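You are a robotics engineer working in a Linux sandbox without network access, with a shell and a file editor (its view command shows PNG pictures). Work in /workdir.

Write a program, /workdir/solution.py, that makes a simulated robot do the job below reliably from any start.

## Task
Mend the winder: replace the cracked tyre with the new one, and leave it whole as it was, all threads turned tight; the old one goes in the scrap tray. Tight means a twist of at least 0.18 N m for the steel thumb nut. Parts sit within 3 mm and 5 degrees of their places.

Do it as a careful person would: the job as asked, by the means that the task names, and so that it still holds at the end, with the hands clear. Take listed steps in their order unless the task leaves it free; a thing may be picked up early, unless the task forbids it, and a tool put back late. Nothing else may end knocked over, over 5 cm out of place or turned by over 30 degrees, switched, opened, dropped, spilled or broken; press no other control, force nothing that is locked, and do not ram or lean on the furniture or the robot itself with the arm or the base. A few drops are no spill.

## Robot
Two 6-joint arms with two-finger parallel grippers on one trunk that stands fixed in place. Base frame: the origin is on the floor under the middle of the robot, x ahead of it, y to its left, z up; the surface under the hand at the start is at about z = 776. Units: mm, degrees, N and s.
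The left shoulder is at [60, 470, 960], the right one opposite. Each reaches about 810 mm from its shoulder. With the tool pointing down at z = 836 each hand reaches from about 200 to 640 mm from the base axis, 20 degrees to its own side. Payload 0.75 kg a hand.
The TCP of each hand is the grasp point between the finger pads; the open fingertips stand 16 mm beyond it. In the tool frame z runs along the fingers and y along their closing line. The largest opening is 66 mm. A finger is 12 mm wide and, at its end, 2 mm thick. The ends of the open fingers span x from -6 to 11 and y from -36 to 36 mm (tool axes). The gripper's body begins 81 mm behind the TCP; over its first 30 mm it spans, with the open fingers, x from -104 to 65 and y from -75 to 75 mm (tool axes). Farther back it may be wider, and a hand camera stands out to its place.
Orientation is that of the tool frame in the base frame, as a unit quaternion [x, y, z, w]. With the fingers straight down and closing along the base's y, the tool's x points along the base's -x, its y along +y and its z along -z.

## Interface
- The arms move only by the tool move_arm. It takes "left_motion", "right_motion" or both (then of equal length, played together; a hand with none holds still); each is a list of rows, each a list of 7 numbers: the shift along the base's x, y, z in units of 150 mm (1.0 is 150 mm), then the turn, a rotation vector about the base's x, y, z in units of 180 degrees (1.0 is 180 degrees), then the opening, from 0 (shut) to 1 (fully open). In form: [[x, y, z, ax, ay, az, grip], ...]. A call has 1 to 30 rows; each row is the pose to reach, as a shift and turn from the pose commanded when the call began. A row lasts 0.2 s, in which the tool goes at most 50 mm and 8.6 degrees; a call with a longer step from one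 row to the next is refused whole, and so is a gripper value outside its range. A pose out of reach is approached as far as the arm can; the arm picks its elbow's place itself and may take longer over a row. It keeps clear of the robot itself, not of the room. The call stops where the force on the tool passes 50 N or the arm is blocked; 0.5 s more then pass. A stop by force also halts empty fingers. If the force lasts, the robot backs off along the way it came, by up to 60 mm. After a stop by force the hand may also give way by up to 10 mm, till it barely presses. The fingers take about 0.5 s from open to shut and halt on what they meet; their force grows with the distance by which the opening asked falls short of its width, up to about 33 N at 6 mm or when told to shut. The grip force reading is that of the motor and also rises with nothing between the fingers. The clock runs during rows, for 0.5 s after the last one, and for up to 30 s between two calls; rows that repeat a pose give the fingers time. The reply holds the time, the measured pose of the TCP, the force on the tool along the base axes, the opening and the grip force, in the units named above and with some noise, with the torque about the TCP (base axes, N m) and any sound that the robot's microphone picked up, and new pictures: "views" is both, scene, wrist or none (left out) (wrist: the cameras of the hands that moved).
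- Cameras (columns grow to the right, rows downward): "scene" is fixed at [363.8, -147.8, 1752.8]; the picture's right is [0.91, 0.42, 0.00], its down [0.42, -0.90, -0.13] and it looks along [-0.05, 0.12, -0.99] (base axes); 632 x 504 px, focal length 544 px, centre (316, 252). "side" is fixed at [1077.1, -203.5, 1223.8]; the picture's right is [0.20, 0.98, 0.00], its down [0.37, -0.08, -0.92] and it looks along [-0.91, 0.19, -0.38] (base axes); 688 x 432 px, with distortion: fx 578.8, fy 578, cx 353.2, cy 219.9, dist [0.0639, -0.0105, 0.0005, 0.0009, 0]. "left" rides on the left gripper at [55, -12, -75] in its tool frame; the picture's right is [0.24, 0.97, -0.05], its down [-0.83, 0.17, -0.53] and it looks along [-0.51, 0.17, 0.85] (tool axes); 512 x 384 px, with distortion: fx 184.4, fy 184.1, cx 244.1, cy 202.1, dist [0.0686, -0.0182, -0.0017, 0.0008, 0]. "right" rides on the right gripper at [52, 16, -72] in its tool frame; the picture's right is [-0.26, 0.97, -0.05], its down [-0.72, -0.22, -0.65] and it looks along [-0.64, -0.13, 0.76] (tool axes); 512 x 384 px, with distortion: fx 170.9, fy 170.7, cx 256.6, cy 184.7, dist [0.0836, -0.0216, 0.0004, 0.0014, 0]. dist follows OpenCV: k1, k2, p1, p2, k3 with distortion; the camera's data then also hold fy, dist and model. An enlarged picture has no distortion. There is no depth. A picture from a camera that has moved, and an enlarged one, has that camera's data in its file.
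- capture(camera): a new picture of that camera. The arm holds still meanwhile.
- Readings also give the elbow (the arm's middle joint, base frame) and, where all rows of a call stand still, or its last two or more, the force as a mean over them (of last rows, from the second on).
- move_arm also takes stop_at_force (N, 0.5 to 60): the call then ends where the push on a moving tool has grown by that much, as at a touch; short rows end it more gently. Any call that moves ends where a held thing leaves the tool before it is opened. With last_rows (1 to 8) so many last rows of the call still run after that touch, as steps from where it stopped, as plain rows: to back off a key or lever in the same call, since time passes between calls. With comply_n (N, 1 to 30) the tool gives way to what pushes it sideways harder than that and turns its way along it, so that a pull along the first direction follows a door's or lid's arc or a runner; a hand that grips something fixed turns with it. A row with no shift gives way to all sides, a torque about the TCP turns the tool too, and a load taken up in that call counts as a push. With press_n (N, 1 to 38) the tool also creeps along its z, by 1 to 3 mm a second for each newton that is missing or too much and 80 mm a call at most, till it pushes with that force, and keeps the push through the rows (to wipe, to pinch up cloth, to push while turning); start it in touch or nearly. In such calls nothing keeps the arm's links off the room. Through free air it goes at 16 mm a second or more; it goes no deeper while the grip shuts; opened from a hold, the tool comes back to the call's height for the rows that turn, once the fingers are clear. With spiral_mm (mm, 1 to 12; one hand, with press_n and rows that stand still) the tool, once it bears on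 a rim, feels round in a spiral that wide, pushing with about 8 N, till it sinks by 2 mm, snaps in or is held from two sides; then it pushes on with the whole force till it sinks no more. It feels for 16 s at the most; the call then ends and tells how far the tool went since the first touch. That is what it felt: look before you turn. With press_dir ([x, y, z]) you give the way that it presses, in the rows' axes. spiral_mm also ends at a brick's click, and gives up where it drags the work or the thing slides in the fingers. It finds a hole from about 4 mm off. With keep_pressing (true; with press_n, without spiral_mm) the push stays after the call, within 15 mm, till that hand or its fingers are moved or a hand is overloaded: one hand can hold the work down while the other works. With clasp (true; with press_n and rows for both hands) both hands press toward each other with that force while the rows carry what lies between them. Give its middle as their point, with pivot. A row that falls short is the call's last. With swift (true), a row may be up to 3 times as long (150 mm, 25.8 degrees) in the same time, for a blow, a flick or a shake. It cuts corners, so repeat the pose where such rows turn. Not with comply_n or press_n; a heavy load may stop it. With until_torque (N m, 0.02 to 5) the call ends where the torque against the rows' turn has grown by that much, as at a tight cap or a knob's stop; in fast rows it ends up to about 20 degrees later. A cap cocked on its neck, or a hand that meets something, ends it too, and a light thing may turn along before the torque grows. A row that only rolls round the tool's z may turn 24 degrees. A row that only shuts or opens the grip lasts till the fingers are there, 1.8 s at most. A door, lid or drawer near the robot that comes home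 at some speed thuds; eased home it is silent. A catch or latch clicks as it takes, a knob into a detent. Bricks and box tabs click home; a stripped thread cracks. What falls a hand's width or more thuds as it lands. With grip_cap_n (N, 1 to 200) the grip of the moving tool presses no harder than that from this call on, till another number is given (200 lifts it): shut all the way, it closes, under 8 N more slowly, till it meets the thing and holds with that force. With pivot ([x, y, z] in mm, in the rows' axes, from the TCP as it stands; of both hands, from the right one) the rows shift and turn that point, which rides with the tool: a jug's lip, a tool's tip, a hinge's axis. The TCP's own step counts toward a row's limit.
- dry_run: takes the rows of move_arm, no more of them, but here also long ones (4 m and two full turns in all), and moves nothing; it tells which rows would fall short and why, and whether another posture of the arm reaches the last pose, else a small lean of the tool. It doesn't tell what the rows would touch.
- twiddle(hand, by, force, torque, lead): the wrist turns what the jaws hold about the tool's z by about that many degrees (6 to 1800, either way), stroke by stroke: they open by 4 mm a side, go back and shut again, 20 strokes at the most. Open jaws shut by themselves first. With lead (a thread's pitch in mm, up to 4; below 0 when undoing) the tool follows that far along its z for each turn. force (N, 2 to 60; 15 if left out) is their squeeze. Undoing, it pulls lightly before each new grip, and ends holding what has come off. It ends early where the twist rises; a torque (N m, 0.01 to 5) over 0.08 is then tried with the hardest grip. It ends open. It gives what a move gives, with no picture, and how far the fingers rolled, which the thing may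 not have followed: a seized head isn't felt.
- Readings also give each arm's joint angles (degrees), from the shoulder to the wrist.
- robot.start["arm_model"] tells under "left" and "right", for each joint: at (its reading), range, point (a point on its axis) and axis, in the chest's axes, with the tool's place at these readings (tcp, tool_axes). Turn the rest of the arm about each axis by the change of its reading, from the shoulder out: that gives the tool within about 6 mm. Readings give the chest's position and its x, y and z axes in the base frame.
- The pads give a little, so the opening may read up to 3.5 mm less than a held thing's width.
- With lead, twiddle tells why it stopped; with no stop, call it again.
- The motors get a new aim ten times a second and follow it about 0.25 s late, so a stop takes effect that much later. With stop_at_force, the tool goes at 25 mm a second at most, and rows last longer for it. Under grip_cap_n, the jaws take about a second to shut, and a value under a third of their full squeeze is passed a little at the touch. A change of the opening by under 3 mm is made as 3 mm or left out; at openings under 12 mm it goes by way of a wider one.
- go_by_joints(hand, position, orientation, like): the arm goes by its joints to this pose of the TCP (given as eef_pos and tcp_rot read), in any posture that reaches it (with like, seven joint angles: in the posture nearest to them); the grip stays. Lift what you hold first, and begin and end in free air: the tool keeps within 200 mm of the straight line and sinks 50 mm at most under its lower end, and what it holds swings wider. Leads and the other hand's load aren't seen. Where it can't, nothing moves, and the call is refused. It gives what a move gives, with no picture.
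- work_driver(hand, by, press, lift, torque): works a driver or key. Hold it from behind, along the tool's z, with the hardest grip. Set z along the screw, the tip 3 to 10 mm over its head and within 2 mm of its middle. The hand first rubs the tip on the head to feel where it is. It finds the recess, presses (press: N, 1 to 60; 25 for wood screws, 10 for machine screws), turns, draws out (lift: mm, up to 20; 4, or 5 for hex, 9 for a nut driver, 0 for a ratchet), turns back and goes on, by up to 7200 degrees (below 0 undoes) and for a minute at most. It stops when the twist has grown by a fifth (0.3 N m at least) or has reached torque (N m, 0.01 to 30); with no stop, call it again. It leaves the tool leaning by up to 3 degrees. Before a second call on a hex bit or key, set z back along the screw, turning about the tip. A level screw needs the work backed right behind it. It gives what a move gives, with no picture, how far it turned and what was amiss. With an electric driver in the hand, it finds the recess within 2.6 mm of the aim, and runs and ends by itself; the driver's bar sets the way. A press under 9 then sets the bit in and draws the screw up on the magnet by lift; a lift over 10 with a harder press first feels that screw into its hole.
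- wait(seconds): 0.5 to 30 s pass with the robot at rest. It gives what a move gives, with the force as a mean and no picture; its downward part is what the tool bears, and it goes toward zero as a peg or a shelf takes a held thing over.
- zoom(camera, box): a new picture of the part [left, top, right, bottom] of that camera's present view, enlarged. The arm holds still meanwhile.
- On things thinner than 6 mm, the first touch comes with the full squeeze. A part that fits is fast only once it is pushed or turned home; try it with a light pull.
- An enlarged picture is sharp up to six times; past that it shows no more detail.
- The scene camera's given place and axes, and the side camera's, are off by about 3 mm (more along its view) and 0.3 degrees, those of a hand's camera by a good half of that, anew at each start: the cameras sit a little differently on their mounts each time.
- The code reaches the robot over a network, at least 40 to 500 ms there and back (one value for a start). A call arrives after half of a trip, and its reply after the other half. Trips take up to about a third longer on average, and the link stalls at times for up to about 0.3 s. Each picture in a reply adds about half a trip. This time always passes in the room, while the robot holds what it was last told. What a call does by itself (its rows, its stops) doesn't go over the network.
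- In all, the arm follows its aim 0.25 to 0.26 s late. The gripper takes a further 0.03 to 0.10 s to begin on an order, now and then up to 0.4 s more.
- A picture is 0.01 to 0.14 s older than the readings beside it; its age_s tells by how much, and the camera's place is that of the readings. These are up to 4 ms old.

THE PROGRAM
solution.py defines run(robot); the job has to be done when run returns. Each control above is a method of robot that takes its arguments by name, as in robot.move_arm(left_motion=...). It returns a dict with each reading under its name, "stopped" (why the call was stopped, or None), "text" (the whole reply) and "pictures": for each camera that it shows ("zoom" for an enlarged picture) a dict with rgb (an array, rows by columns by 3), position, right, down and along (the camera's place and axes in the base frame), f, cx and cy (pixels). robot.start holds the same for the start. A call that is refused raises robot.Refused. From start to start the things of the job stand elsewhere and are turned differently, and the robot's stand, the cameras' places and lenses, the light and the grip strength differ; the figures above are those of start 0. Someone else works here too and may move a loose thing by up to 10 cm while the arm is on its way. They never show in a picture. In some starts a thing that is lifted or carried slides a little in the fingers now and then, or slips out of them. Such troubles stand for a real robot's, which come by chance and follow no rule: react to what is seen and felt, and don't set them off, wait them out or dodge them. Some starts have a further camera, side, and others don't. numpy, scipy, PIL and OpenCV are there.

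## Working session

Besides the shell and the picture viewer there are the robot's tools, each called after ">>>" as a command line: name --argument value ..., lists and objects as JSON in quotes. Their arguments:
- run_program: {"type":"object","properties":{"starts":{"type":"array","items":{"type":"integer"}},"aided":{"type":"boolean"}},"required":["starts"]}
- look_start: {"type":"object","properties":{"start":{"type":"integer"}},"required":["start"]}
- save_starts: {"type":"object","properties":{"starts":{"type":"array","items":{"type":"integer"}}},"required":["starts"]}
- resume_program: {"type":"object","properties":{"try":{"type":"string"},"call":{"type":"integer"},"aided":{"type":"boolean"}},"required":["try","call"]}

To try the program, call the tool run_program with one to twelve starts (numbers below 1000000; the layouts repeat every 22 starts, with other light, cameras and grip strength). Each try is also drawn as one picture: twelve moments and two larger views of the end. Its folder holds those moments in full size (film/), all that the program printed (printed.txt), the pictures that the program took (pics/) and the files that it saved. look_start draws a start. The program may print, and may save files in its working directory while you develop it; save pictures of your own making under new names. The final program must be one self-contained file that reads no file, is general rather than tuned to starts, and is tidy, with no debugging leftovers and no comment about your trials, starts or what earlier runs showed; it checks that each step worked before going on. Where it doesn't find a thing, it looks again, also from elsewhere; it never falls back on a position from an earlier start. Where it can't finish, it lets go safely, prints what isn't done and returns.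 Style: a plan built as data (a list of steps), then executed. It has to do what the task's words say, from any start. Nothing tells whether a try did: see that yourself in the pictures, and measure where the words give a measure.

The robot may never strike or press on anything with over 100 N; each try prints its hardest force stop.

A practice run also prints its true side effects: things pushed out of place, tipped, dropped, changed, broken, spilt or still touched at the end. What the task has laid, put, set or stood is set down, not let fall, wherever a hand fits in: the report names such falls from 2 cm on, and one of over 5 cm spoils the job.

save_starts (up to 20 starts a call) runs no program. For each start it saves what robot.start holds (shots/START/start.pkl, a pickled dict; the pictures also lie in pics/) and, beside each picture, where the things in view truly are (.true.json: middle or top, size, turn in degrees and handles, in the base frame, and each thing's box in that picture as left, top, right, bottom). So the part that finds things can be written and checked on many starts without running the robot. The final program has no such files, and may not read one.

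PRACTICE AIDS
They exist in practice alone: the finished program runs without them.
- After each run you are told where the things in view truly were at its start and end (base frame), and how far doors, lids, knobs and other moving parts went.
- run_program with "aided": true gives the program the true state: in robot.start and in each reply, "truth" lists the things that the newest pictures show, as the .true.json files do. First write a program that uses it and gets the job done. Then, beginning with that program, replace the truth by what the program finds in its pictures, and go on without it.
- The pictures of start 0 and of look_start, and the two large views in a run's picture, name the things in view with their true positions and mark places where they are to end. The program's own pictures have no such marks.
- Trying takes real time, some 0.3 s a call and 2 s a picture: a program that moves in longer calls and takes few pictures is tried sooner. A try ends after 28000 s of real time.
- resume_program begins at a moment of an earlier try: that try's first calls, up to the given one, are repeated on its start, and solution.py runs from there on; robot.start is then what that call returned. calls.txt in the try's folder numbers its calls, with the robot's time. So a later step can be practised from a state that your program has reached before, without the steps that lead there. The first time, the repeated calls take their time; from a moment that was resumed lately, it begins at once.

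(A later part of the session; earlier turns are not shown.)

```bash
        self.bias += (np.abs(moved) > [0.15, 0.5, 0.15, 0.15, 0.15, 0.15]) * np.clip(off / 2, -0.3, 0.3)

    def take_reply(self, reply, aim):
        self.reply, self.aim, self.parked = reply, aim, False
        if reply["stopped"]:
            self.aim, self.aim_known = self.read, False
        if self.load and self.width < self.load.radius:
            part, self.load = self.load, None
            part.pose = part.level = None
            raise Setback(f"the {part.name} slipped out of the fingers")

    def send(self, changes, **options):
        """Run rows that are changes of the present aim."""
        rows = [[*map(float, change / self.ROW_UNITS), self.opening / WIDE_OPEN] for change in changes]
        reply = self.robot.move_arm(**{f"{self.side}_motion": rows}, **options)
        self.take_reply(reply, displaced(self.aim, changes[-1]))

    def play(self, aims, **options):
        aims = in_short_steps(self.aim, aims)
        for first in range(0, len(aims), 16):
            self.send([difference(aim, self.aim) for aim in aims[first:first + 16]], **options)
            if self.reply["stopped"]:
                raise Setback(f"the {self.side} arm was {self.reply['stopped']}")

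    def jump(self, command):
        """In free air, command these joint angles outright. The robot's aim is then known exactly."""
        aim = self.chain.forward(command)[0]
        try:
            reply = self.robot.go_by_joints(
                hand=self.side, position=aim[:3, 3].tolist(), like=np.insert(command, 2, 0).tolist(),
                orientation=Rotation.from_matrix(aim[:3, :3]).as_quat().tolist())
        except self.robot.Refused:
            self.play([aim])
        else:
            self.aim_known = True
            self.take_reply(reply, aim)

    def anchor(self):
        if not self.aim_known:
            self.jump(self.joints + self.band(self.joints).mean(0))

    def set_grip(self, opening):
        self.opening = float(np.clip(opening, 0, WIDE_OPEN))
        self.play([self.aim] * 2)

    # Moves in free air

    def travel(self, *goals, step=25.0):
        """Go along straight lines through the goals, with the wrist rolling the way that its range allows."""
        self.anchor()
        self.bias = np.zeros(6)
        here, q = self.read, self.joints
        before, lead, aims = q, self.band(q).mean(0), []
        for goal in goals:
            goal = self.chain.within_reach(displaced(goal, -self.error_at(goal)))
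            roll = self.chain.roll_sense * (wrap(self.chain.inverse(goal, q)[5]) - q[5])
            way = difference(goal @ pose(R=turn(UP, -roll)), here)
            count = int(max(norm(way[:3]) / step, (norm(way[3:]) + abs(roll)) / 7.5)) + 1
            for share in np.arange(1, count + 1) / count:
                before, q = q, self.chain.inverse(displaced(here, way * share) @ pose(R=turn(UP, roll * share)), q)
                lead = self.lead_for(before, q, lead)
                aims.append(self.chain.forward(q + lead)[0])
            here = goal
        self.play(aims)

    def nudge(self, change):
        """A small move. The stiff shoulder joint rests if the others can do it."""
        q = self.joints
        move = self.chain.small_step(q, change, 0.5, [0.01, 100, 0.01, 0.01, 0.01, 0.01])
        if norm(self.chain.forward(q)[1] @ move - change) > 0.9 or norm(change[:3]) > 20:
            move = self.chain.inverse(displaced(self.read, change), q) - q
        self.jump(q + move + self.lead_for(q, q + move, self.band(q).mean(0)))
        moved = self.joints - q
        self.note_bias(moved)
        self.bias += ((np.abs(move) > 0.04) & (np.abs(moved) < 0.3 * np.abs(move))) * np.clip(move / 2, -0.3, 0.3)

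    def settle(self, goal, across=0.7, height=1.2):
        """Nudge the fingertips to within these distances of the goal, as far as friction allows."""
        goal, tips = self.chain.within_reach(displaced(goal, -self.error_at(goal))), pose((0, 0, FINGERTIP))
        for slack in np.linspace(1, 2, 10):
            miss = difference(goal @ tips, self.read @ tips) / slack
            if norm(miss[:2]) < across and abs(miss[2]) < height and norm(miss[3:]) < 1.2:
                break
            self.nudge(difference(goal, self.read))

    def roll_to(self, roll):
        """Roll the free wrist, and note what torque that takes."""
        self.anchor()
        way = -roll - self.chain.roll_sense * self.joints[5]
        self.roll(way)
        if way > 30:
            self.idle_twists.append(-self.reading("torque") @ self.read[:3, 2])

    # Moves in touch

    def roll(self, degrees, step=22.0, **options):
        """Turn about the wrist's axis, clockwise from above if positive. Returns how far it went."""
        start, count = self.joints[5], int(abs(degrees) / step) + 1
        self.send([np.r_[0, 0, 0, self.aim[:3, 2] * degrees * (i + 1) / count] for i in range(count)], **options)
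        return self.chain.roll_sense * (self.joints[5] - start)

    def wring(self, degrees):
        """Turn about the middle of the pads, where the grip is firmest."""
        count, middle = int(abs(degrees) / 5) + 1, pose((PAD_MIDDLE, 0, 0))
        self.play([self.aim @ middle @ pose(R=turn(UP, degrees * (i + 1) / count)) @ inv(middle)
                   for i in range(count)])

    def creep(self, goal, force, steer=5.0):
        """Feel straight down or up to the goal, steering over the first stretch.

        Ends early where the way is barred with that force. Returns the height still to go.
        """
        start, tips = self.tool[2, 3], pose((0, 0, FINGERTIP))
        sense = np.sign(goal[2, 3] - start)
        limit = force + (FRICTION_UP if sense > 0 else FRICTION_DOWN)
        for _ in range(int(abs(goal[2, 3] - start) / 2) + 14):
            q, height = self.joints, self.tool[2, 3]
            miss = difference(goal @ tips, self.tool @ tips)
            if sense * miss[2] < 0.5:
                break
            change = np.r_[0.6 * miss[:2] * (abs(height - start) < steer), 2.2 * sense, 0, 0, 0]
            command = self.chain.inverse(self.aim, q)
            low, high = (q + self.band(q))[:, self.SHOULDER]
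            edge = (-np.inf, low + 0.25) if sense > 0 else (high - 0.25, np.inf)
            command[self.SHOULDER] = np.clip(command[self.SHOULDER], *edge)
            self.play([self.chain.forward(command + self.chain.small_step(q, change, 1.0, 0.3))[0]])
            barred = -sense * self.reading("ft_force")[2] - limit
            if barred > 8 or barred > 0 and abs(self.tool[2, 3] - height) < 1.0:
                break
        return sense * (goal[2, 3] - self.tool[2, 3])

    def relax(self):
        """Stop pushing, so that the hand stays put when it lets go."""
        q = self.joints
        low, high = q + self.band(q)
        command = np.clip(self.chain.inverse(self.aim, q), low, high)
        command[self.SHOULDER] = (low + high)[self.SHOULDER] / 2
        self.play([self.chain.forward(command)[0]])


def in_short_steps(start, aims):
    """The same poses, with more between them where a step is too long for one row."""
    steps = []
    for aim in aims:
        way = difference(aim, start)
        count = int(max(norm(way[:3]) / 48, norm(way[3:]) / 8.3)) + 1
        steps += [displaced(start, way * (i + 1) / count) for i in range(count)]
        start = aim
    return steps


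def photograph(robot, camera, view, point, radius):
    """A new picture from a camera; given a point, enlarged on that radius round it."""
    if point is None:
        return robot.capture(camera=camera)["pictures"][camera]
    half = np.clip(radius * view.pixels_per_mm(point), view.size[1] / 12, view.size[1] / 2.4)
    half = half * view.size / view.size[1]
    middle = np.clip(view.project(point), half, view.size - half)
    box = [int(v) for v in (*(middle - half), *(middle + half))]
    return robot.zoom(camera=camera, box=box)["pictures"]["zoom"]
E
cat > src/40_bench.py <<'E'


# ---------------------------------------------------------------- knowing where things are

class Bench:
    """The winder, the tray and the parts, as the cameras last showed them."""

    def __init__(self, robot):
        self.robot = robot
        self.arms = [Arm(robot, side) for side in ("left", "right")]
        self.fixed = {name: View(picture) for name, picture in robot.start["pictures"].items()
                      if name in ("scene", "side")}
        self.parts = {part.name: part for part in parts_list()}
        self.body = winder_body() + spindle_shape()
        self.table, self.size = TABLE_GUESS, 1.0
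        self.winder = self.tray = self.tray_size = None

    @property
    def main(self):
        """The arm that is nearer to the spindle."""
        return min(self.arms, key=lambda arm: arm.radius(self.winder[:3, 3]))

    def on_spindle(self, level):
        return raised(self.winder, level * self.size)

    def place_of(self, part):
        return part.pose if part.level is None else self.on_spindle(part.level)

    def level_of(self, T):
        return (T[2, 3] - self.table) / self.size

    def off_spindle(self, T):
        return norm((T - self.winder)[:2, 3])

    def stack(self):
        return [part for part in self.parts.values() if part.level is not None]

    def winder_shape(self):
        return self.body + [part.cover(part.level) for part in self.stack()]

    def match(self, view, solids, T, freedom, search, tries=2):
        found = fit(view, solids, sized(T, self.size), (*freedom, 0), search, tries)
        return found._replace(pose=sized(found.pose, 1 / self.size))

    # Getting about

    def aloft(self, T, height=ALOFT):
        return raised(T, self.table + height - T[2, 3])

    def rise(self, arm):
        if arm.tool[2, 3] < self.table + ALOFT - 8:
            arm.travel(self.aloft(arm.tool), step=8)

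    def park(self, *arms):
        for arm in arms or self.arms:
            if not arm.parked:
                self.rise(arm)
                arm.travel(arm.over(pose(arm.chain.shoulder * (1, 1.1, 1) + (240, 0, 40)), pose(R=DOWN)))
                arm.parked = True

    def go_above(self, arm, T, height=ALOFT):
        self.park(*(other for other in self.arms if other is not arm))
        self.rise(arm)
        arm.travel(self.aloft(T, height))

    def outlooks(self):
        """Ways of looking over the table: the fixed cameras, then the free hands from several places."""
        self.park()
        for camera in sorted(self.fixed):
            yield lambda point=None, radius=None: View(
                photograph(self.robot, camera, self.fixed[camera], point, radius))
        for arm in self.arms:
            for x, y in () if arm.load else ((420, 90), (460, 280), (330, 330)):
                place = pose((x, np.copysign(y, arm.chain.shoulder[1]), 0))
                self.go_above(arm, arm.over(place, pose(R=DOWN)), 190)
                yield arm.look

    # The winder

    def find_winder(self):
        for look in self.outlooks():
            guesses = [raised(guess, -16) for guess in Chart(look(), self.table + 16).winder_guesses()]
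            view = look((guesses[0] + guesses[1])[:3, 3] / 2 + 20 * UP, 125)
            found = max((fit(view, self.winder_shape(), sized(guess, self.size), (8, 8, 0, 0.5, 0.5, 6, 4), 10)
                         for guess in guesses), key=lambda f: f.support)
            if found.support > SURE:
                if not any(arm.calibrated for arm in self.arms):
                    self.size, self.seen_from = norm(found.pose[:3, 0]), view.eye[2]
                self.winder = pose((*found.pose[:2, 3], self.table), turn(UP, heading(found.pose[:, 0])))
                return
        raise Setback("the winder is not to be seen")

    def sight(self, arm, search=0.0):
        """Fit the winder in the hand's view. That gives its place, and the tool's true tilt and height."""
        view, freedom = arm.look(), (20, 20, 20, 8, 8, 8)
        if arm.load:
            view.screens.append((arm.load.cover(), sized(arm.tool @ inv(arm.hold), self.size)))
        fits = [self.match(view, self.winder_shape(), self.winder, freedom, search or 6, 3 if search else 1)]
        if fits[0].support < SURE + 0.1:
            guesses = [raised(guess, -16) for guess in Chart(view, self.table + 16).winder_guesses()]
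            fits += [self.match(view, self.winder_shape(), guess, freedom, 30, 3) for guess in [fits[0].pose] + guesses]
        found = max(fits, key=lambda f: f.support)
        if found.support < SURE or angle(found.pose[:3, 2], UP) > 12:
            self.winder = None
            raise Setback("the winder is not where it was")
        tool, relative = arm.tool, inv(arm.tool) @ found.pose
        tool = pose(tool[:3, 3], swing(found.pose[:3, 2], UP) @ tool[:3, :3])
        arm.learn(raised(tool, self.table - (tool @ relative)[2, 3]))
        self.winder = arm.tool @ relative

    def calibrate(self, arm):
        """Before an arm's first job: set its camera by the fingertips and its readings by the winder."""
        if arm.calibrated:
            return
        self.go_above(arm, arm.over(self.winder, pose(R=DOWN)), ALOFT + 36)
        arm.calibrate_camera()
        self.sight(arm, search=30)
        if not any(other.calibrated for other in self.arms):
            self.size *= 1 + arm.error[2] / (self.seen_from - self.table)
            self.table -= arm.error[2]
            self.winder[2, 3], arm.error[2] = self.table, 0.0
        if arm is self.main:
            self.find_wrist_axis(arm)
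        arm.calibrated = True

    def find_wrist_axis(self, arm):
        """Shift the camera's place until the stud seems to stand still while the wrist rolls."""
        arm.travel(self.aloft(arm.over(self.winder, pose(R=DOWN))), step=8)
        rows, seen = [], []
        for roll in (120, 0, -120):
            arm.roll_to(roll)
            self.sight(arm, search=10)
            rows.append(np.hstack([np.eye(2), -arm.tool[:2, :2]]))
            seen.append(self.winder[:2, 3])
        x, y = np.linalg.lstsq(np.vstack(rows), np.concatenate(seen), rcond=None)[0][2:]
        ray = (0, 0, self.level_of(arm.tool) - STUD_TOP) - arm.mount[:3, 3]
        arm.mount = pose((x, y, ray[2] * (ray[:2] @ (x, y)) / (ray[:2] @ ray[:2]))) @ arm.mount

    # The tray and free places

    def spot_tray(self, view):
        found = Chart(view, self.table + 16).tray()
        self.tray, self.tray_size = (raised(found[0], -12), found[1]) if found else (None, None)
        return found is not None

    def find_tray(self):
        if not any(self.spot_tray(look()) for look in self.outlooks()):
            raise Setback("the scrap tray is not to be seen")

    def find_free_places(self):
        """Bare places on the table, within the main arm's easy reach, to lay parts on."""
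        for look in self.outlooks():
            chart = Chart(look(), self.table)
            room, radius = chart.room(self.winder[:3, 3]), self.main.radius(chart.points)
            effort = 0.12 * norm(chart.points - self.winder[:3, 3], axis=2) + 0.6 * np.maximum(radius - 535, 0)
            taken, self.free = [part.pose for part in self.parts.values() if part.pose is not None], []
            while len(self.free) < 4:
                for place in taken + self.free:
                    room = np.minimum(room, norm(chart.points - place[:3, 3], axis=2) - 22)
                merit = np.where((room > 32) & (np.abs(radius - 430) < 150), np.minimum(room, 55) - effort, -np.inf)
                if np.isinf(merit.max()):
                    break
                self.free.append(pose(chart.points.reshape(-1, 3)[merit.argmax()]))
            if len(self.free) >= 2:
                return
        raise Setback("there is no free place on the table")

    # The parts

    def resting_place(self, eye, point, part):
        """Where a part that is seen towards this point would lie: on the winder, or else on the table."""
        plate, motor = self.body[:2]
        top = max([37.5] + [other.level + other.height for other in self.stack()])
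        for level, low, high in [(top, -15, 15)] + [(b.high[2], b.low[:2], b.high[:2]) for b in (motor, plate)] + [
                (3, -np.inf, np.inf)]:
            z = self.table + (level + part.height / 2) * self.size
            middle = eye + (point - eye) * (eye[2] - z) / (eye[2] - point[2])
            local = apply(inv(sized(self.winder, self.size)), middle)[:2]
            if np.all((low < local) & (local < high)):
                return pose(middle - UP * part.height / 2)

    def recognise(self, view, part, guess, search):
        """The part's pose in this view, if something of its shape and colour is near the guess."""
        depth = 10 if view.pixels_per_mm(guess[:3, 3]) > view.f[0] / 400 else 0
        found = self.match(view, part.shape, guess, (10, 10, depth, 8, 8, 0), search, 3)
        face = apply(sized(found.pose, self.size), circle(24) * 0.8 * part.radius + part.height * UP)
        face = face[view.shows(face)]
        if found.support < SURE or len(face) < 8:
            return None
        return found.pose

    def seek(self, look, part):
        """Look for a part in all that one camera shows."""
        view = look()
        chart = Chart(view, self.table + part.height)
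        spool = apply(sized(self.winder, self.size), (*SPOOL, 50))
        for point in chart.rounds(part.radius * self.size, part.tint, 3):
            guess = self.resting_place(view.eye, point, part)
            if norm(view.project(point) - view.project(spool)) > 15 * view.pixels_per_mm(spool):
                part.pose = self.recognise(look(guess[:3, 3], 55), part, guess, 15)
                if part.pose is not None:
                    return True
        return False

    def find(self, part):
        if not any(self.seek(look, part) for look in self.outlooks()):
            raise Setback(f"the {part.name} is not to be seen")

    def gauge(self, arm, part, level, play):
        """The fit of the topmost part on the spindle, near this level and with this much play."""
        guess = self.on_spindle(level)
        stud = can(3, 0, max(STUD_TOP - level, 1))
        view = arm.look(apply(guess, UP * part.height / 2), part.radius + 18)
        return self.match(view, part.shape + [stud], guess, (play, play, 5, 3 * play, 3 * play, 0), 4, 1)

    def inspect_load(self, arm):
        """Measure how the part sits in the fingers now."""
        part, guess = arm.load, arm.tool @ inv(arm.hold)
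        view = arm.look(apply(guess, UP * part.height / 2), part.radius + 18)
        found = self.match(view, part.shape, guess, (4, 1, 4, 2, 6, 0), 6)
        if found.support > SURE - 0.1:
            arm.hold = inv(found.pose) @ arm.tool
E
cat > src/50_job.py <<'E'


# ---------------------------------------------------------------- handling parts

def hold_at(lean=0.0, offset=PAD_MIDDLE, gap=1.2):
    """The tool's pose in the frame of a part that it grips, with the fingertips this gap above its underside."""
    R = turn((0, 1, 0), -lean) @ DOWN
    return pose(UP * (gap + 5 * abs(R[0, 2])), R) @ pose((-offset, 0, -FINGERTIP))


class Handler(Bench):
    """Picks parts up and puts them down."""

    def opening_for(self, part):
        return 2 * part.radius * self.size + 13

    def obstacles(self):
        """Points on the winder and on the tray's rim."""
        points = np.vstack([solid.edges[::2, 0] for solid in winder_body()] + [(*SPOOL, 65), (-78.6, -27, 40)])
        points = apply(sized(self.winder, self.size), points)
        if self.tray is not None:
            rim = circle(80)[:, :2]
            rim = rim / np.abs(rim).max(1, keepdims=True) * (self.tray_size / 2 - 3)
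            points = np.vstack([points, apply(self.tray, np.c_[rim, np.full(len(rim), 20)])])
        return points

    def best_roll(self, arm, part, place, hold, obstacles):
        """How awkward this hold is at this place at best, and the roll for that."""
        hand = hand_shape(2 * part.radius * self.size, self.opening_for(part))

        def awkwardness(roll):
            T = arm.over(place, hold, roll)
            points, spare = apply(inv(T), obstacles), arm.chain.spare_reach(T)
            cramp = sum(max(wish - hull.distance(points), 0) ** 2 / wish ** 2
                        for hull, wish in zip(hand, (6, 6, 14, 14)))
            return (40 * cramp + 12 * (max(30 - spare, 0) / 20) ** 2 + 40 * max(7 - spare, 0)
                    + 60 * abs(T[2, 1]) + abs(roll) / 45)

        return min((awkwardness(roll), roll) for roll in range(-160, 161, 8))

    def best_hold(self, part, destination, arms, obstacles):
        """The arm and the hold that suit both the part's place and its destination. Leaning lengthens the reach."""
        if part is self.parts["thumb nut"]:
            return self.main, hold_at(offset=1.0, gap=3.0)

        def awkwardness(choice):
            arm, lean = choice
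            return abs(lean) / 3 + sum(self.best_roll(arm, part, place, hold_at(lean), obstacles)[0]
                                       for place in (self.place_of(part), destination))

        arm, lean = min(itertools.product(arms, range(0, 45, 4)), key=awkwardness)
        return arm, hold_at(lean)

    def locate(self, arm, part, search):
        """Measure a part's pose with the hand that hovers over it."""
        if part.level is not None:
            self.sight(arm, search)
            return self.place_of(part)
        part.pose = self.recognise(arm.look(part.pose[:3, 3], part.radius + 15 + search), part, part.pose, search)
        if part.pose is None and not self.seek(arm.look, part):
            raise Setback(f"the {part.name} is not where it was")
        return part.pose

    def fetch(self, part, destination):
        """Get a part into the hand that can best take it to the destination."""
        for arm in self.arms:
            if arm.load is part:
                return arm
        if self.place_of(part) is None:
            self.find(part)
        obstacles, expected = self.obstacles(), self.place_of(part)
        arm, hold = self.best_hold(part, destination, self.arms, obstacles)
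        self.calibrate(arm)
        arm.opening = self.opening_for(part)
        roll = self.best_roll(arm, part, expected, hold, obstacles)[1]
        self.go_above(arm, arm.over(pose(expected[:3, 3]), hold, roll))
        place = self.locate(arm, part, 22)
        if norm((place - expected)[:2, 3]) > 30:
            raise Setback(f"the {part.name} has been moved")
        if self.level_of(place) < 5.5 or angle(place[:3, 2], UP) > 6:
            board = Chart(arm.look(), self.table + 8).wood()
            distance = norm(board[:, :2] - place[:2, 3], axis=1) - part.radius * self.size
            obstacles = np.vstack([obstacles, board[(distance > 4) & (distance < 25)]])
        roll = self.best_roll(arm, part, place, hold, obstacles)[1]
        clear = part.height + 8
        arm.travel(self.aloft(arm.over(place, hold, roll)))
        arm.travel(raised(arm.over(place, hold, roll), clear + 12 * (part.level is not None)), step=8)
        for height in (clear, 3):
            place = self.locate(arm, part, 8)
            if norm((arm.over(place, hold, roll) - arm.tool)[:2, 3]) > 15:
                raise Setback(f"the {part.name} has been moved")
            arm.settle(raised(arm.over(place, hold, roll), max(height, clear - 4)), 1.0, 3.0)
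        arm.travel(raised(arm.over(place, hold, roll), 2), step=4)
        arm.settle(arm.over(place, hold, roll))
        self.grip(arm, part)
        arm.load, arm.hold = part, inv(place) @ arm.tool
        if self.off_spindle(place) < part.radius and not self.draw_off(arm, part):
            raise Setback(f"the {part.name} doesn't come off the spindle")
        part.pose = part.level = None
        self.rise(arm)
        return arm

    def grip(self, arm, part):
        arm.set_grip(0)
        if abs(arm.width + 1 - 2 * part.radius * self.size) > 3.5:
            arm.set_grip(self.opening_for(part))
            raise Setback(f"the fingers missed the {part.name}")

    def let_go(self, arm):
        part, arm.load = arm.load, None
        part.pose = arm.tool @ inv(arm.hold)
        arm.relax()
        arm.set_grip(self.opening_for(part))

    def draw_off(self, arm, part):
        """Draw the gripped part up the spindle. If it stays on the winder, let go of it and return False."""
        start, before = arm.tool, self.level_of(arm.tool @ inv(arm.hold))
        part.level = None
        arm.creep(raised(start, 6), 6)
        self.sight(arm)
        self.inspect_load(arm)
        level = self.level_of(arm.tool @ inv(arm.hold))
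        if level < before + 2.5:
            arm.creep(raised(arm.tool, -7), 0)
            self.let_go(arm)
            part.pose, part.level = None, before
            return False
        if level < part.entry + 2:
            arm.creep(raised(arm.tool, part.entry + 3 - level), 12, steer=30)
        if level < STUD_TOP + 4:
            arm.travel(raised(arm.tool, STUD_TOP + 8 - self.level_of(arm.tool @ inv(arm.hold))), step=4)
        return True

    def bring(self, arm, place):
        """Carry the load over a place. Returns the roll that suits that place."""
        roll = self.best_roll(arm, arm.load, place, arm.hold, self.obstacles())[1]
        self.go_above(arm, arm.over(place, arm.hold, roll))
        return roll

    def set_down(self, arm, place, roll):
        """Lower the load till the surface bears it, let go, and see that it lies there."""
        part = arm.load
        arm.travel(raised(arm.over(place, arm.hold, roll), 28), step=10)
        self.inspect_load(arm)
        arm.travel(raised(arm.over(place, arm.hold, roll), 10), step=5)
        if arm.creep(raised(arm.over(place, arm.hold, roll), -12), 2) < 1:
            raise Setback(f"nothing bears the {part.name} there")
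        self.let_go(arm)
        arm.travel(raised(arm.tool, 35), step=5)
        self.locate(arm, part, 8)

    def lay_aside(self, part):
        if not self.free:
            self.find_free_places()
        arm = self.fetch(part, self.free[0])
        place = self.free.pop(0)
        roll = self.bring(arm, place)
        view = arm.look()
        view.screens.append((can(part.radius + 5, -4, part.height + 4), arm.tool @ inv(arm.hold)))
        chart = Chart(view, self.table)
        if np.sum(norm(chart.points[chart.clutter()] - place[:3, 3], axis=1) < part.radius + 8) > 40:
            self.free = []
            raise Setback("something has been put on the free place")
        self.set_down(arm, place, roll)

    def scrap(self, part):
        if self.tray is None:
            self.find_tray()
        arm, expected = self.fetch(part, self.tray), self.tray
        self.bring(arm, expected)
        if not self.spot_tray(arm.look()) or norm((self.tray - expected)[:2, 3]) > 25:
            self.tray = None
            raise Setback("the scrap tray is not where it was")
        self.set_down(arm, self.tray, self.bring(arm, self.tray))
        if np.any(np.abs(apply(inv(self.tray), part.pose[:3, 3])[:2]) > self.tray_size / 2 - part.radius):
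            raise Setback(f"the {part.name} is not inside the tray")

    def offer(self, arm, roll):
        """Line the load up with the spindle and lower it till it is borne. Returns the level reached."""
        part = arm.load
        self.sight(arm, search=15)
        self.inspect_load(arm)
        for level in sorted({STUD_TOP + 8, part.entry + 8}, reverse=True):
            goal = arm.over(self.on_spindle(level), arm.hold, roll)
            arm.travel(goal, step=5)
            arm.settle(goal, 1.5, 3.0)
            self.sight(arm)
        self.inspect_load(arm)
        arm.settle(arm.over(self.on_spindle(part.entry + 3), arm.hold, roll), 0.8)
        self.sight(arm)
        arm.settle(arm.over(self.on_spindle(part.entry + 2.5), arm.hold, roll), 0.4)
        arm.creep(arm.over(self.on_spindle(part.seat - 4), arm.hold, roll), 3)
        self.sight(arm)
        self.inspect_load(arm)
        return self.level_of(arm.tool @ inv(arm.hold))

    def mount(self, part):
        """Put a tyre or the disc on the spindle, and see that it sits there."""
        arm = self.fetch(part, self.on_spindle(part.seat))
        roll = self.bring(arm, self.on_spindle(part.seat))
        level = self.offer(arm, roll)
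        if level > part.entry - 2.5:
            arm.creep(raised(arm.tool, 6), 10)
            raise Setback(f"the {part.name} doesn't go on")
        if level > part.seat + 1:
            arm.creep(raised(arm.tool, part.seat - level - 2), 16)
        self.let_go(arm)
        arm.travel(raised(arm.tool, part.height + 6), step=4)
        part.level = part.seat
        self.sight(arm)
        found = self.gauge(arm, part, part.seat, 1.0)
        if (found.support < SURE - 0.1 or abs(self.level_of(found.pose) - part.seat) > 2
                or self.off_spindle(found.pose) > 2.2 or angle(found.pose[:3, 2], UP) > 4):
            part.level = None
            raise Setback(f"the {part.name} doesn't sit right")
        part.pose = None


# ---------------------------------------------------------------- the thumb nut

class Mender(Handler):
    """Works the thumb nut.

    A nut that runs freely is spun in long strokes on the wrist's axis. There it is near the edge
    of the pads, so a tight nut is wrung in short strokes from their middle instead.
    """
    SPIN, WRING = 160, 40       # half the length of a stroke

    def survey(self):
        self.find_winder()
        self.find_tray()
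        self.find(self.parts["new tyre"])
        self.find_free_places()

    def reach_nut(self, arm, nut):
        """Bring the open fingers down round the nut."""
        self.calibrate(arm)
        arm.opening = self.opening_for(nut)
        self.go_above(arm, arm.over(self.winder, pose(R=DOWN)))
        self.sight(arm, search=20)
        self.gauge_nut(arm, nut)
        goal = arm.over(self.place_of(nut), hold_at(offset=1.0, gap=4.0))
        arm.settle(raised(goal, 16), 1.5, 3.0)
        arm.travel(raised(goal, 2), step=4)

    def gauge_nut(self, arm, nut):
        found = self.gauge(arm, nut, nut.level, 0.25)
        if found.support > SURE - 0.1:
            nut.level = self.level_of(found.pose)
        elif found.support < 0.3:
            nut.level = None
            raise Setback("the thumb nut is not on the stud")

    def take_nut(self, arm, nut, roll, offset):
        """With the open fingers round the nut, roll to the start of a stroke and grip."""
        arm.roll_to(roll)
        self.sight(arm)
        self.gauge_nut(arm, nut)
        arm.settle(arm.over(self.place_of(nut), hold_at(offset=offset, gap=3.2), roll), 0.6, 1.3)
        self.grip(arm, nut)

    def unscrew(self, nut):
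        """Turn the nut off the stud. It ends in the hand."""
        if nut.level is None:
            return
        arm = self.main
        self.reach_nut(arm, nut)
        for _ in range(8):
            self.take_nut(arm, nut, -self.WRING, PAD_MIDDLE)
            twists = []
            for _ in range(4):
                arm.wring(-self.WRING / 2)
                twists.append(arm.twist + 2 * np.mean(arm.idle_twists))
            arm.set_grip(self.opening_for(nut))
            if np.mean(twists) > -0.07:
                break
        else:
            raise Setback("the thumb nut doesn't come loose")
        for stroke in range(20):
            self.take_nut(arm, nut, -self.SPIN, 1.0)
            nut.level -= PITCH * arm.roll(-2 * self.SPIN) / 360
            if nut.level > STUD_TOP - 2.2 or stroke >= 10:
                arm.load, arm.hold = nut, inv(self.place_of(nut)) @ arm.tool
                arm.hold = pose(R=turn(UP, 90 - heading(arm.hold[:, 1]))) @ arm.hold
                if self.draw_off(arm, nut):
                    return
            arm.set_grip(self.opening_for(nut))
        raise Setback("the thumb nut doesn't come off")

    def start_thread(self, nut):
        """Set the nut on the stud, give it its first turn, and try it with a light pull."""
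        arm = self.fetch(nut, self.on_spindle(nut.seat))
        self.go_above(arm, arm.over(self.winder, arm.hold, self.SPIN))
        if self.offer(arm, self.SPIN) > nut.entry - 1.5:
            arm.creep(raised(arm.tool, 6), 10)
            raise Setback("the thumb nut doesn't find the stud")
        arm.roll(2 * self.SPIN, step=12, until_torque=0.15)
        self.sight(arm)
        self.inspect_load(arm)
        if self.draw_off(arm, nut):
            raise Setback("the thread didn't take")

    def run_down(self, nut):
        """Spin the nut down till it begins to bear on the disc."""
        arm = self.main
        self.reach_nut(arm, nut)
        for _ in range(16):
            self.take_nut(arm, nut, self.SPIN, 1.0)
            near = nut.level < nut.seat + 1.8
            turned = arm.roll(2 * self.SPIN, step=8 if near else 22, until_torque=0.09 if near else 0.15)
            nut.level -= PITCH * turned / 360
            stopped = arm.reply["stopped"]
            arm.set_grip(self.opening_for(nut))
            if stopped and near:
                return
        raise Setback("the thumb nut doesn't run down")

    def tighten(self, nut):
        arm = self.main
        self.reach_nut(arm, nut)
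        for _ in range(14):
            self.take_nut(arm, nut, self.WRING, PAD_MIDDLE)
            twists = []
            while len(twists) < 2 * self.WRING / 5 and np.sum(twists[-3:]) / 3 < TIGHT_AIM:
                arm.wring(5)
                twists.append(arm.twist)
            arm.set_grip(self.opening_for(nut))
            if np.mean(twists[-3:]) > TIGHT + 0.06:
                return
        raise Setback("the thumb nut doesn't get tight")


# ---------------------------------------------------------------- the plan

Step = namedtuple("Step", "what action parts")

PLAN = [
    Step("find the winder, the tray and the new tyre", Mender.survey, []),
    Step("unscrew the thumb nut", Mender.unscrew, ["thumb nut"]),
    Step("lay the thumb nut aside", Mender.lay_aside, ["thumb nut"]),
    Step("lay the clamp disc aside", Mender.lay_aside, ["clamp disc"]),
    Step("put the cracked tyre in the scrap tray", Mender.scrap, ["cracked tyre"]),
    Step("fit the new tyre", Mender.mount, ["new tyre"]),
    Step("put the clamp disc back", Mender.mount, ["clamp disc"]),
    Step("start the thumb nut on its thread", Mender.start_thread, ["thumb nut"]),
    Step("run the thumb nut down", Mender.run_down, ["thumb nut"]),
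    Step("tighten the thumb nut", Mender.tighten, ["thumb nut"]),
    Step("take the hands clear", Mender.park, []),
]
ATTEMPTS = 5


def carry_out(mender, step):
    """Try a step a few times over. Returns None once it has worked, or else the last thing that went wrong."""
    trouble = None
    for _ in range(ATTEMPTS):
        try:
            if trouble and mender.winder is None:
                mender.find_winder()
            step.action(mender, *(mender.parts[name] for name in step.parts))
            return None
        except (Setback, mender.robot.Refused) as setback:
            trouble = setback
            print(f"{step.what}: {trouble}")
    return trouble


def run(robot):
    mender = Mender(robot)
    for number, step in enumerate(PLAN):
        if carry_out(mender, step):
            print("Not done: " + "; ".join(rest.what for rest in PLAN[number:]))
            return
    print("The winder is mended.")
E
cat > dev/rec.py <<'E'
# ---- dev recorder ----
import pickle as _pk, traceback as _tb, sys as _sys, os as _os, time as _time
np.set_printoptions(precision=1,suppress=True,linewidth=250)
_LOG=None
def _log(*a): print(*a,file=_LOG,flush=True)
class _Rec:
    def __init__(s,robot):
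        s._r=robot; s.start=robot.start; s.Refused=robot.Refused; s.log=[('start',{},s._pack(robot.start))]; s.n=0; s.truth={}
    def _pack(s,r):
        if not isinstance(r,dict): return r
        r=dict(r)
        r['pictures']={c:{**p,'rgb':None} for c,p in (r.get('pictures') or {}).items()}
        return r
    def __getattr__(s,n):
        f=getattr(s._r,n)
        def g(**k):
            try: r=f(**k)
            except s.Refused as e: _log('REFUSED',n,e); raise
            s.n+=1; s.log.append((n,k,s._pack(r)))
            for t in r.get('truth') or []: s.truth[t['name']]=t
            if r.get('stopped'): _log('      STOP',r['stopped'])
            for l in r['text'].split('\n'):
                if 'sound' in l or 'heard' in l: _log('      SOUND',l)
            return r
        return g
_FITS=[]
def _wrap(cls,name,after):
    f=getattr(cls,name)
    def g(self,*a,**k):
        n=REC.n
        r=f(self,*a,**k); t=after(self,r,n,*a,**k)
        if t: _log(f'{REC.n:4d} {name}',*t)
        return r
    setattr(cls,name,g)
def _rel(T):
    W=M.winder if M.winder is not None else pose()
    return f'{T[:3,3]-W[:3,3]} tilt {np.degrees(T[:2,2])}'
def _st(a): return f"{a.side[0]} {_rel(a.tool)} j6 {a.joints[5]:.0f} F{a.reading('ft_force')} tw {a.twist:.2f} w {a.width} sp {a.chain.spare_reach(a.read):.0f}"
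_fit=fit
def fit(view,solids,T,freedom,*a,**k):
    r=_fit(view,solids,T,freedom,*a,**k);who=_sys._getframe(1).f_code.co_name
    if who in('match','<genexpr>'):who=_sys._getframe(2).f_code.co_name
    if not hasattr(view,'png'): view.png=cv2.imencode('.png',view.rgb)[1]
    _FITS.append(dict(n=REC.n,who=who,view={k:v for k,v in view.__dict__.items() if k not in('rgb','smooth')},solids=solids,T=T,freedom=freedom,a=a,k=k,pose=r.pose,support=r.support))
    _log(f'{REC.n:4d}    fit#{len(_FITS)-1} {who} {r.support:.2f} n{r.count} moved {(inv(T)@r.pose)[:3,3]} {rotvec(sized(r.pose,1/norm(r.pose[:3,0]))[:3,:3]@sized(T,1/norm(T[:3,0]))[:3,:3].T)}')
    return r
def _hold(a): H=inv(a.hold);return f'in hand {H[:3,3]} {np.degrees(H[:2,2])}'
_wrap(Arm,'settle',lambda s,r,n,g,*a:(REC.n-n,'calls miss',difference(g,s.tool),_st(s)))
_wrap(Arm,'travel',lambda s,r,n,*g,**k:('miss',difference(g[-1],s.tool),_st(s)))
_wrap(Arm,'creep',lambda s,r,n,*g,**k:(REC.n-n,'calls left %.1f'%r,_st(s)))
_wrap(Arm,'roll',lambda s,r,n,*g,**k:('%.0f'%r,_st(s)))
_wrap(Arm,'wring',lambda s,r,n,*g,**k:(_st(s),))
_wrap(Arm,'set_grip',lambda s,r,n,*g,**k:(_st(s),s.reading('finger_force')))
_wrap(Bench,'sight',lambda s,r,n,a,*g,**k:('err',a.error,'W',s.winder[:3,3],'%.1f'%heading(s.winder[:,0])))
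_wrap(Bench,'calibrate',lambda s,r,n,a:REC.n>n and ('table %.1f size %.3f'%(s.table,s.size),'mount',a.mount[:3,3]))
_wrap(Arm,'calibrate_camera',lambda a,r,n:('mount',a.mount[:3,3]))
_wrap(Bench,'inspect_load',lambda s,r,n,a:(_hold(a),_rel(a.tool@inv(a.hold))))
_wrap(Bench,'gauge',lambda s,r,n,*a:(_rel(r.pose),'level %.2f'%s.level_of(r.pose)))
_wrap(Handler,'best_hold',lambda s,r,n,*a,**k:(r[0].side,'lean %.0f'%angle(r[1][:3,2],-UP)))
def _state(m):
    ps=list(m.parts.values())
    return dict(m={k:v for k,v in m.__dict__.items() if k not in('robot','arms','fixed','parts','body','main')},
        arms=[{k:(v.name if k=='load' and v else v) for k,v in a.__dict__.items() if k not in('robot','chain','lens','reply')} for a in m.arms],
        main=m.arms.index(m.main) if m.__dict__.get('main') else None,
        parts={p.name:{k:v for k,v in p.__dict__.items() if k in('pose','level')} for p in ps})
_carry=carry_out;_CK={}
def carry_out(m,step):
    global M;M=m;i=_PLAN.index(step)
    _CK[i]=(REC.n,_pk.dumps(_state(m)));_log(f'== {i} {step.what} call {REC.n}');t=_time.process_time()
    if i==STOP_AT: raise SystemExit
    r=_carry(m,step);_log('   cpu %.0f'%(_time.process_time()-t))
    for k,t in REC.truth.items():
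        if k in('steel thumb nut','brass clamp disc','cracked tyre','new tyre','table bobbin winder') and (not step.parts or step.parts[0] in k or 'winder' in k):_log('   truth',k,t.get('centre'),t.get('yaw'),t.get('tilt'))
    return r
_print=print
def print(*a,**k):
    _print(*a,**k)
    if 'file' not in k:_log('!!',REC.n,*a)
_run=run;_PLAN=list(PLAN)
def run(robot):
    global REC,_LOG,Mender
    _LOG=open('trace.txt','w');REC=rec=_Rec(robot);first=dict(robot.start)
    try:
        if RESUME:
            first,ck=_pk.load(open(f'/workdir/runs/{RESUME[0]}/ck.pkl','rb'));rec.n,st=ck[RESUME[1]];st=_pk.loads(st)
            now,rec.start=rec.start,first;m=Mender(rec);m.__dict__.update(st['m'])
            for a,d in zip(m.arms,st['arms']):
                a.__dict__.update(d);a.load=m.parts.get(a.load);a.reply=now if 'left_eef_pos' in now else None
            if m.arms[0].reply is None:
                r=rec.wait(seconds=.5)
                for a in m.arms:a.reply=r
            if st.get('main') is not None:m.main=m.arms[st['main']]
            for n,d in st['parts'].items():m.parts[n].__dict__.update(d)
            PLAN[:]=_PLAN[RESUME[1]:];Mender=lambda r:m
        _run(rec)
    except SystemExit: pass
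    except Exception: print(_tb.format_exc())
    finally:
        _pk.dump(rec.log,open('log.pkl','wb'));_pk.dump((first,_CK),open('ck.pkl','wb'))
        plain=lambda s:(type(s).__name__,s.__dict__)
        for f in _FITS:f['solids']=[plain(s) for s in f['solids']];f['view']['screens']=[(plain(s),w) for s,w in f['view']['screens']]
        _pk.dump(_FITS,open('fits.pkl','wb'))
E
cat > build.sh <<'E'
#!/bin/bash
# build.sh [final] | [STOP_AT] [resume-run step]
cd /workdir
if [ "$1" = final ]; then cat src/*.py > solution.py; else
{ cat src/*.py; echo "STOP_AT=${1:-99}"; if [ -n "$2" ]; then echo "RESUME=('$2',$3)"; grep "^== $3 " runs/$2/trace.txt >&2; else echo "RESUME=None"; fi; cat dev/rec.py $EXTRA; } > solution.py; fi
python3 -c "exec(open('solution.py').read())"
E
chmod +x build.sh; ./build.sh; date
```

```text
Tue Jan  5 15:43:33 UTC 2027
```

>>> run_program --starts '[0,12,15]' --aided true

```text
start 0: the program ran to its end; ended at 660 s after 493 calls; force stops 0; side effects: bw nut is still touched; picture: runs/017_start0/film.png
truly, at the start (base frame, mm): table bobbin winder middle [397.0, -50.0, 808.0], turned -40.0 degrees; new tyre middle [471.0, -271.0, 789.0], turned 9.0 degrees; brass clamp disc middle [406.0, -57.0, 829.0], turned -40.0 degrees; steel thumb nut middle [406.0, -57.0, 840.0], turned -40.0 degrees; cracked tyre middle [406.0, -57.0, 819.0], turned -40.0 degrees; scrap top [472.0, 136.0, 780.0], turned 100.0 degrees; scrap tray middle [472.0, 136.0, 787.0], turned 100.0 degrees; spare tyre board middle [467.0, -257.0, 779.0], turned 72.0 degrees
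truly, at the end (base frame, mm): table bobbin winder middle [389.0, -59.0, 808.0], turned -46.0 degrees; new tyre middle [398.0, -67.0, 819.0], turned 86.0 degrees; brass clamp disc middle [398.0, -67.0, 829.0], turned 17.0 degrees; steel thumb nut middle [397.0, -67.0, 842.0], turned -113.0 degrees; cracked tyre middle [471.0, 135.0, 785.0], turned -42.0 degrees; scrap top [472.0, 136.0, 780.0], turned 100.0 degrees; spare tyre board middle [467.0, -257.0, 779.0], turned 72.0 degrees; scrap tray middle [472.0, 136.0, 787.0], turned 100.0 degrees; steel washer middle [727.0, -121.0, 778.0], turned 116.0 degrees; steel washer middle [736.0, -289.0, 778.0], turned 46.0 degrees
run the thumb nut down: the rows must be a list of 1 to 30 entries
run the thumb nut down: the rows must be a list of 1 to 30 entries
run the thumb nut down: the rows must be a list of 1 to 30 entries
run the thumb nut down: the rows must be a list of 1 to 30 entries
run the thumb nut down: the rows must be a list of 1 to 30 entries
Not done: run the thumb nut down; tighten the thumb nut; take the hands clear

start 12: the program ran to its end; ended at 449 s after 294 calls; force stops 0; side effects: none; picture: runs/017_start12/film.png
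truly, at the start (base frame, mm): table bobbin winder middle [418.0, 9.0, 813.0], turned -83.0 degrees; new tyre middle [403.0, -160.0, 793.0], turned 69.0 degrees; brass clamp disc middle [419.0, -3.0, 835.0], turned -83.0 degrees; steel thumb nut middle [419.0, -3.0, 846.0], turned -83.0 degrees; cracked tyre middle [419.0, -3.0, 825.0], turned -83.0 degrees; scrap top [448.0, 184.0, 784.0], turned -84.0 degrees; spare tyre board middle [428.0, -194.0, 784.0], turned -93.0 degrees; scrap tray middle [448.0, 184.0, 790.0], turned -84.0 degrees
truly, at the end (base frame, mm): table bobbin winder middle [411.0, 2.0, 813.0], turned -82.0 degrees; new tyre middle [403.0, -160.0, 793.0], turned 69.0 degrees; brass clamp disc middle [412.0, -10.0, 835.0], turned -93.0 degrees; steel thumb nut middle [419.0, -54.0, 824.0], turned -123.0 degrees; cracked tyre middle [412.0, -10.0, 825.0], turned -82.0 degrees; scrap top [448.0, 184.0, 784.0], turned -84.0 degrees; spare tyre board middle [428.0, -194.0, 784.0], turned -93.0 degrees; scrap tray middle [448.0, 184.0, 790.0], turned -84.0 degrees; steel washer middle [738.0, -66.0, 782.0], turned 122.0 degrees; steel washer middle [764.0, -231.0, 782.0], turned 52.0 degrees; steel ruler middle [662.0, -407.0, 780.0], turned 130.0 degrees
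truly, parts that move: iron heat dial turns from 0 (shut) to 270 (open) degrees: 0 at the start, 0 to 0 on the way, 0 at the end
unscrew the thumb nut: the thumb nut is not on the stud
lay the thumb nut aside: the thumb nut is not where it was
lay the thumb nut aside: the thumb nut is not where it was
lay the thumb nut aside: the thumb nut is not where it was
lay the thumb nut aside: the thumb nut is not to be seen
lay the thumb nut aside: the thumb nut is not where it was
Not done: lay the thumb nut aside; lay the clamp disc aside; put the cracked tyre in the scrap tray; fit the new tyre; put the clamp disc back; start the thumb nut on its thread; run the thumb nut down; tighten the thumb nut; take the hands clear

start 15: the program ran to its end; ended at 267 s after 167 calls; force stops 0; side effects: the hand isn't clear of bw disc; picture: runs/017_start15/film.png
truly, at the start (base frame, mm): table bobbin winder middle [476.0, 76.0, 804.0], turned -85.0 degrees; new tyre middle [582.0, 181.0, 785.0], turned 131.0 degrees; brass clamp disc middle [477.0, 64.0, 824.0], turned -85.0 degrees; steel thumb nut middle [477.0, 64.0, 835.0], turned -85.0 degrees; cracked tyre middle [477.0, 64.0, 815.0], turned -85.0 degrees; scrap top [461.0, -124.0, 776.0], turned -104.0 degrees; scrap tray middle [461.0, -124.0, 784.0], turned -104.0 degrees; spare tyre board middle [609.0, 232.0, 776.0], turned -87.0 degrees; steel ruler middle [634.0, -347.0, 773.0], turned 117.0 degrees
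truly, at the end (base frame, mm): table bobbin winder middle [468.0, 82.0, 804.0], turned -86.0 degrees; new tyre middle [582.0, 181.0, 785.0], turned 131.0 degrees; brass clamp disc middle [469.0, 71.0, 824.0], turned -86.0 degrees; steel thumb nut middle [903.0, 264.0, 784.0], turned 22.0 degrees; cracked tyre middle [469.0, 71.0, 815.0], turned -86.0 degrees; scrap top [461.0, -124.0, 776.0], turned -104.0 degrees; scrap tray middle [461.0, -124.0, 784.0], turned -104.0 degrees; spare tyre board middle [609.0, 233.0, 776.0], turned -86.0 degrees; steel washer middle [781.0, -29.0, 774.0], turned 110.0 degrees; tailors chalk middle [587.0, -636.0, 776.0], turned -125.0 degrees; dotted cloth strip middle [501.0, -768.0, 773.0], its own corners [[441.0, -857.0, 773.0], [508.0, -872.0, 773.0], [556.0, -678.0, 773.0], [489.0, -663.0, 773.0]], 100% lying open; steel washer middle [772.0, -197.0, 774.0], turned 40.0 degrees; steel ruler middle [634.0, -347.0, 773.0], turned 117.0 degrees; start key middle [671.0, -746.0, 958.0], slid to -0.0 (shut 0.0, open 3.0)
truly, parts that move: start key slides from 0 (shut) to 3 (open) mm: -0 at the start, -0 to -0 on the way, -0 at the end
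unscrew the thumb nut: the fingers missed the thumb nut
unscrew the thumb nut: the fingers missed the thumb nut
unscrew the thumb nut: the fingers missed the thumb nut
unscrew the thumb nut: the fingers missed the thumb nut
unscrew the thumb nut: the fingers missed the thumb nut
Not done: unscrew the thumb nut; lay the thumb nut aside; lay the clamp disc aside; put the cracked tyre in the scrap tray; fit the new tyre; put the clamp disc back; start the thumb nut on its thread; run the thumb nut down; tighten the thumb nut; take the hands clear
```

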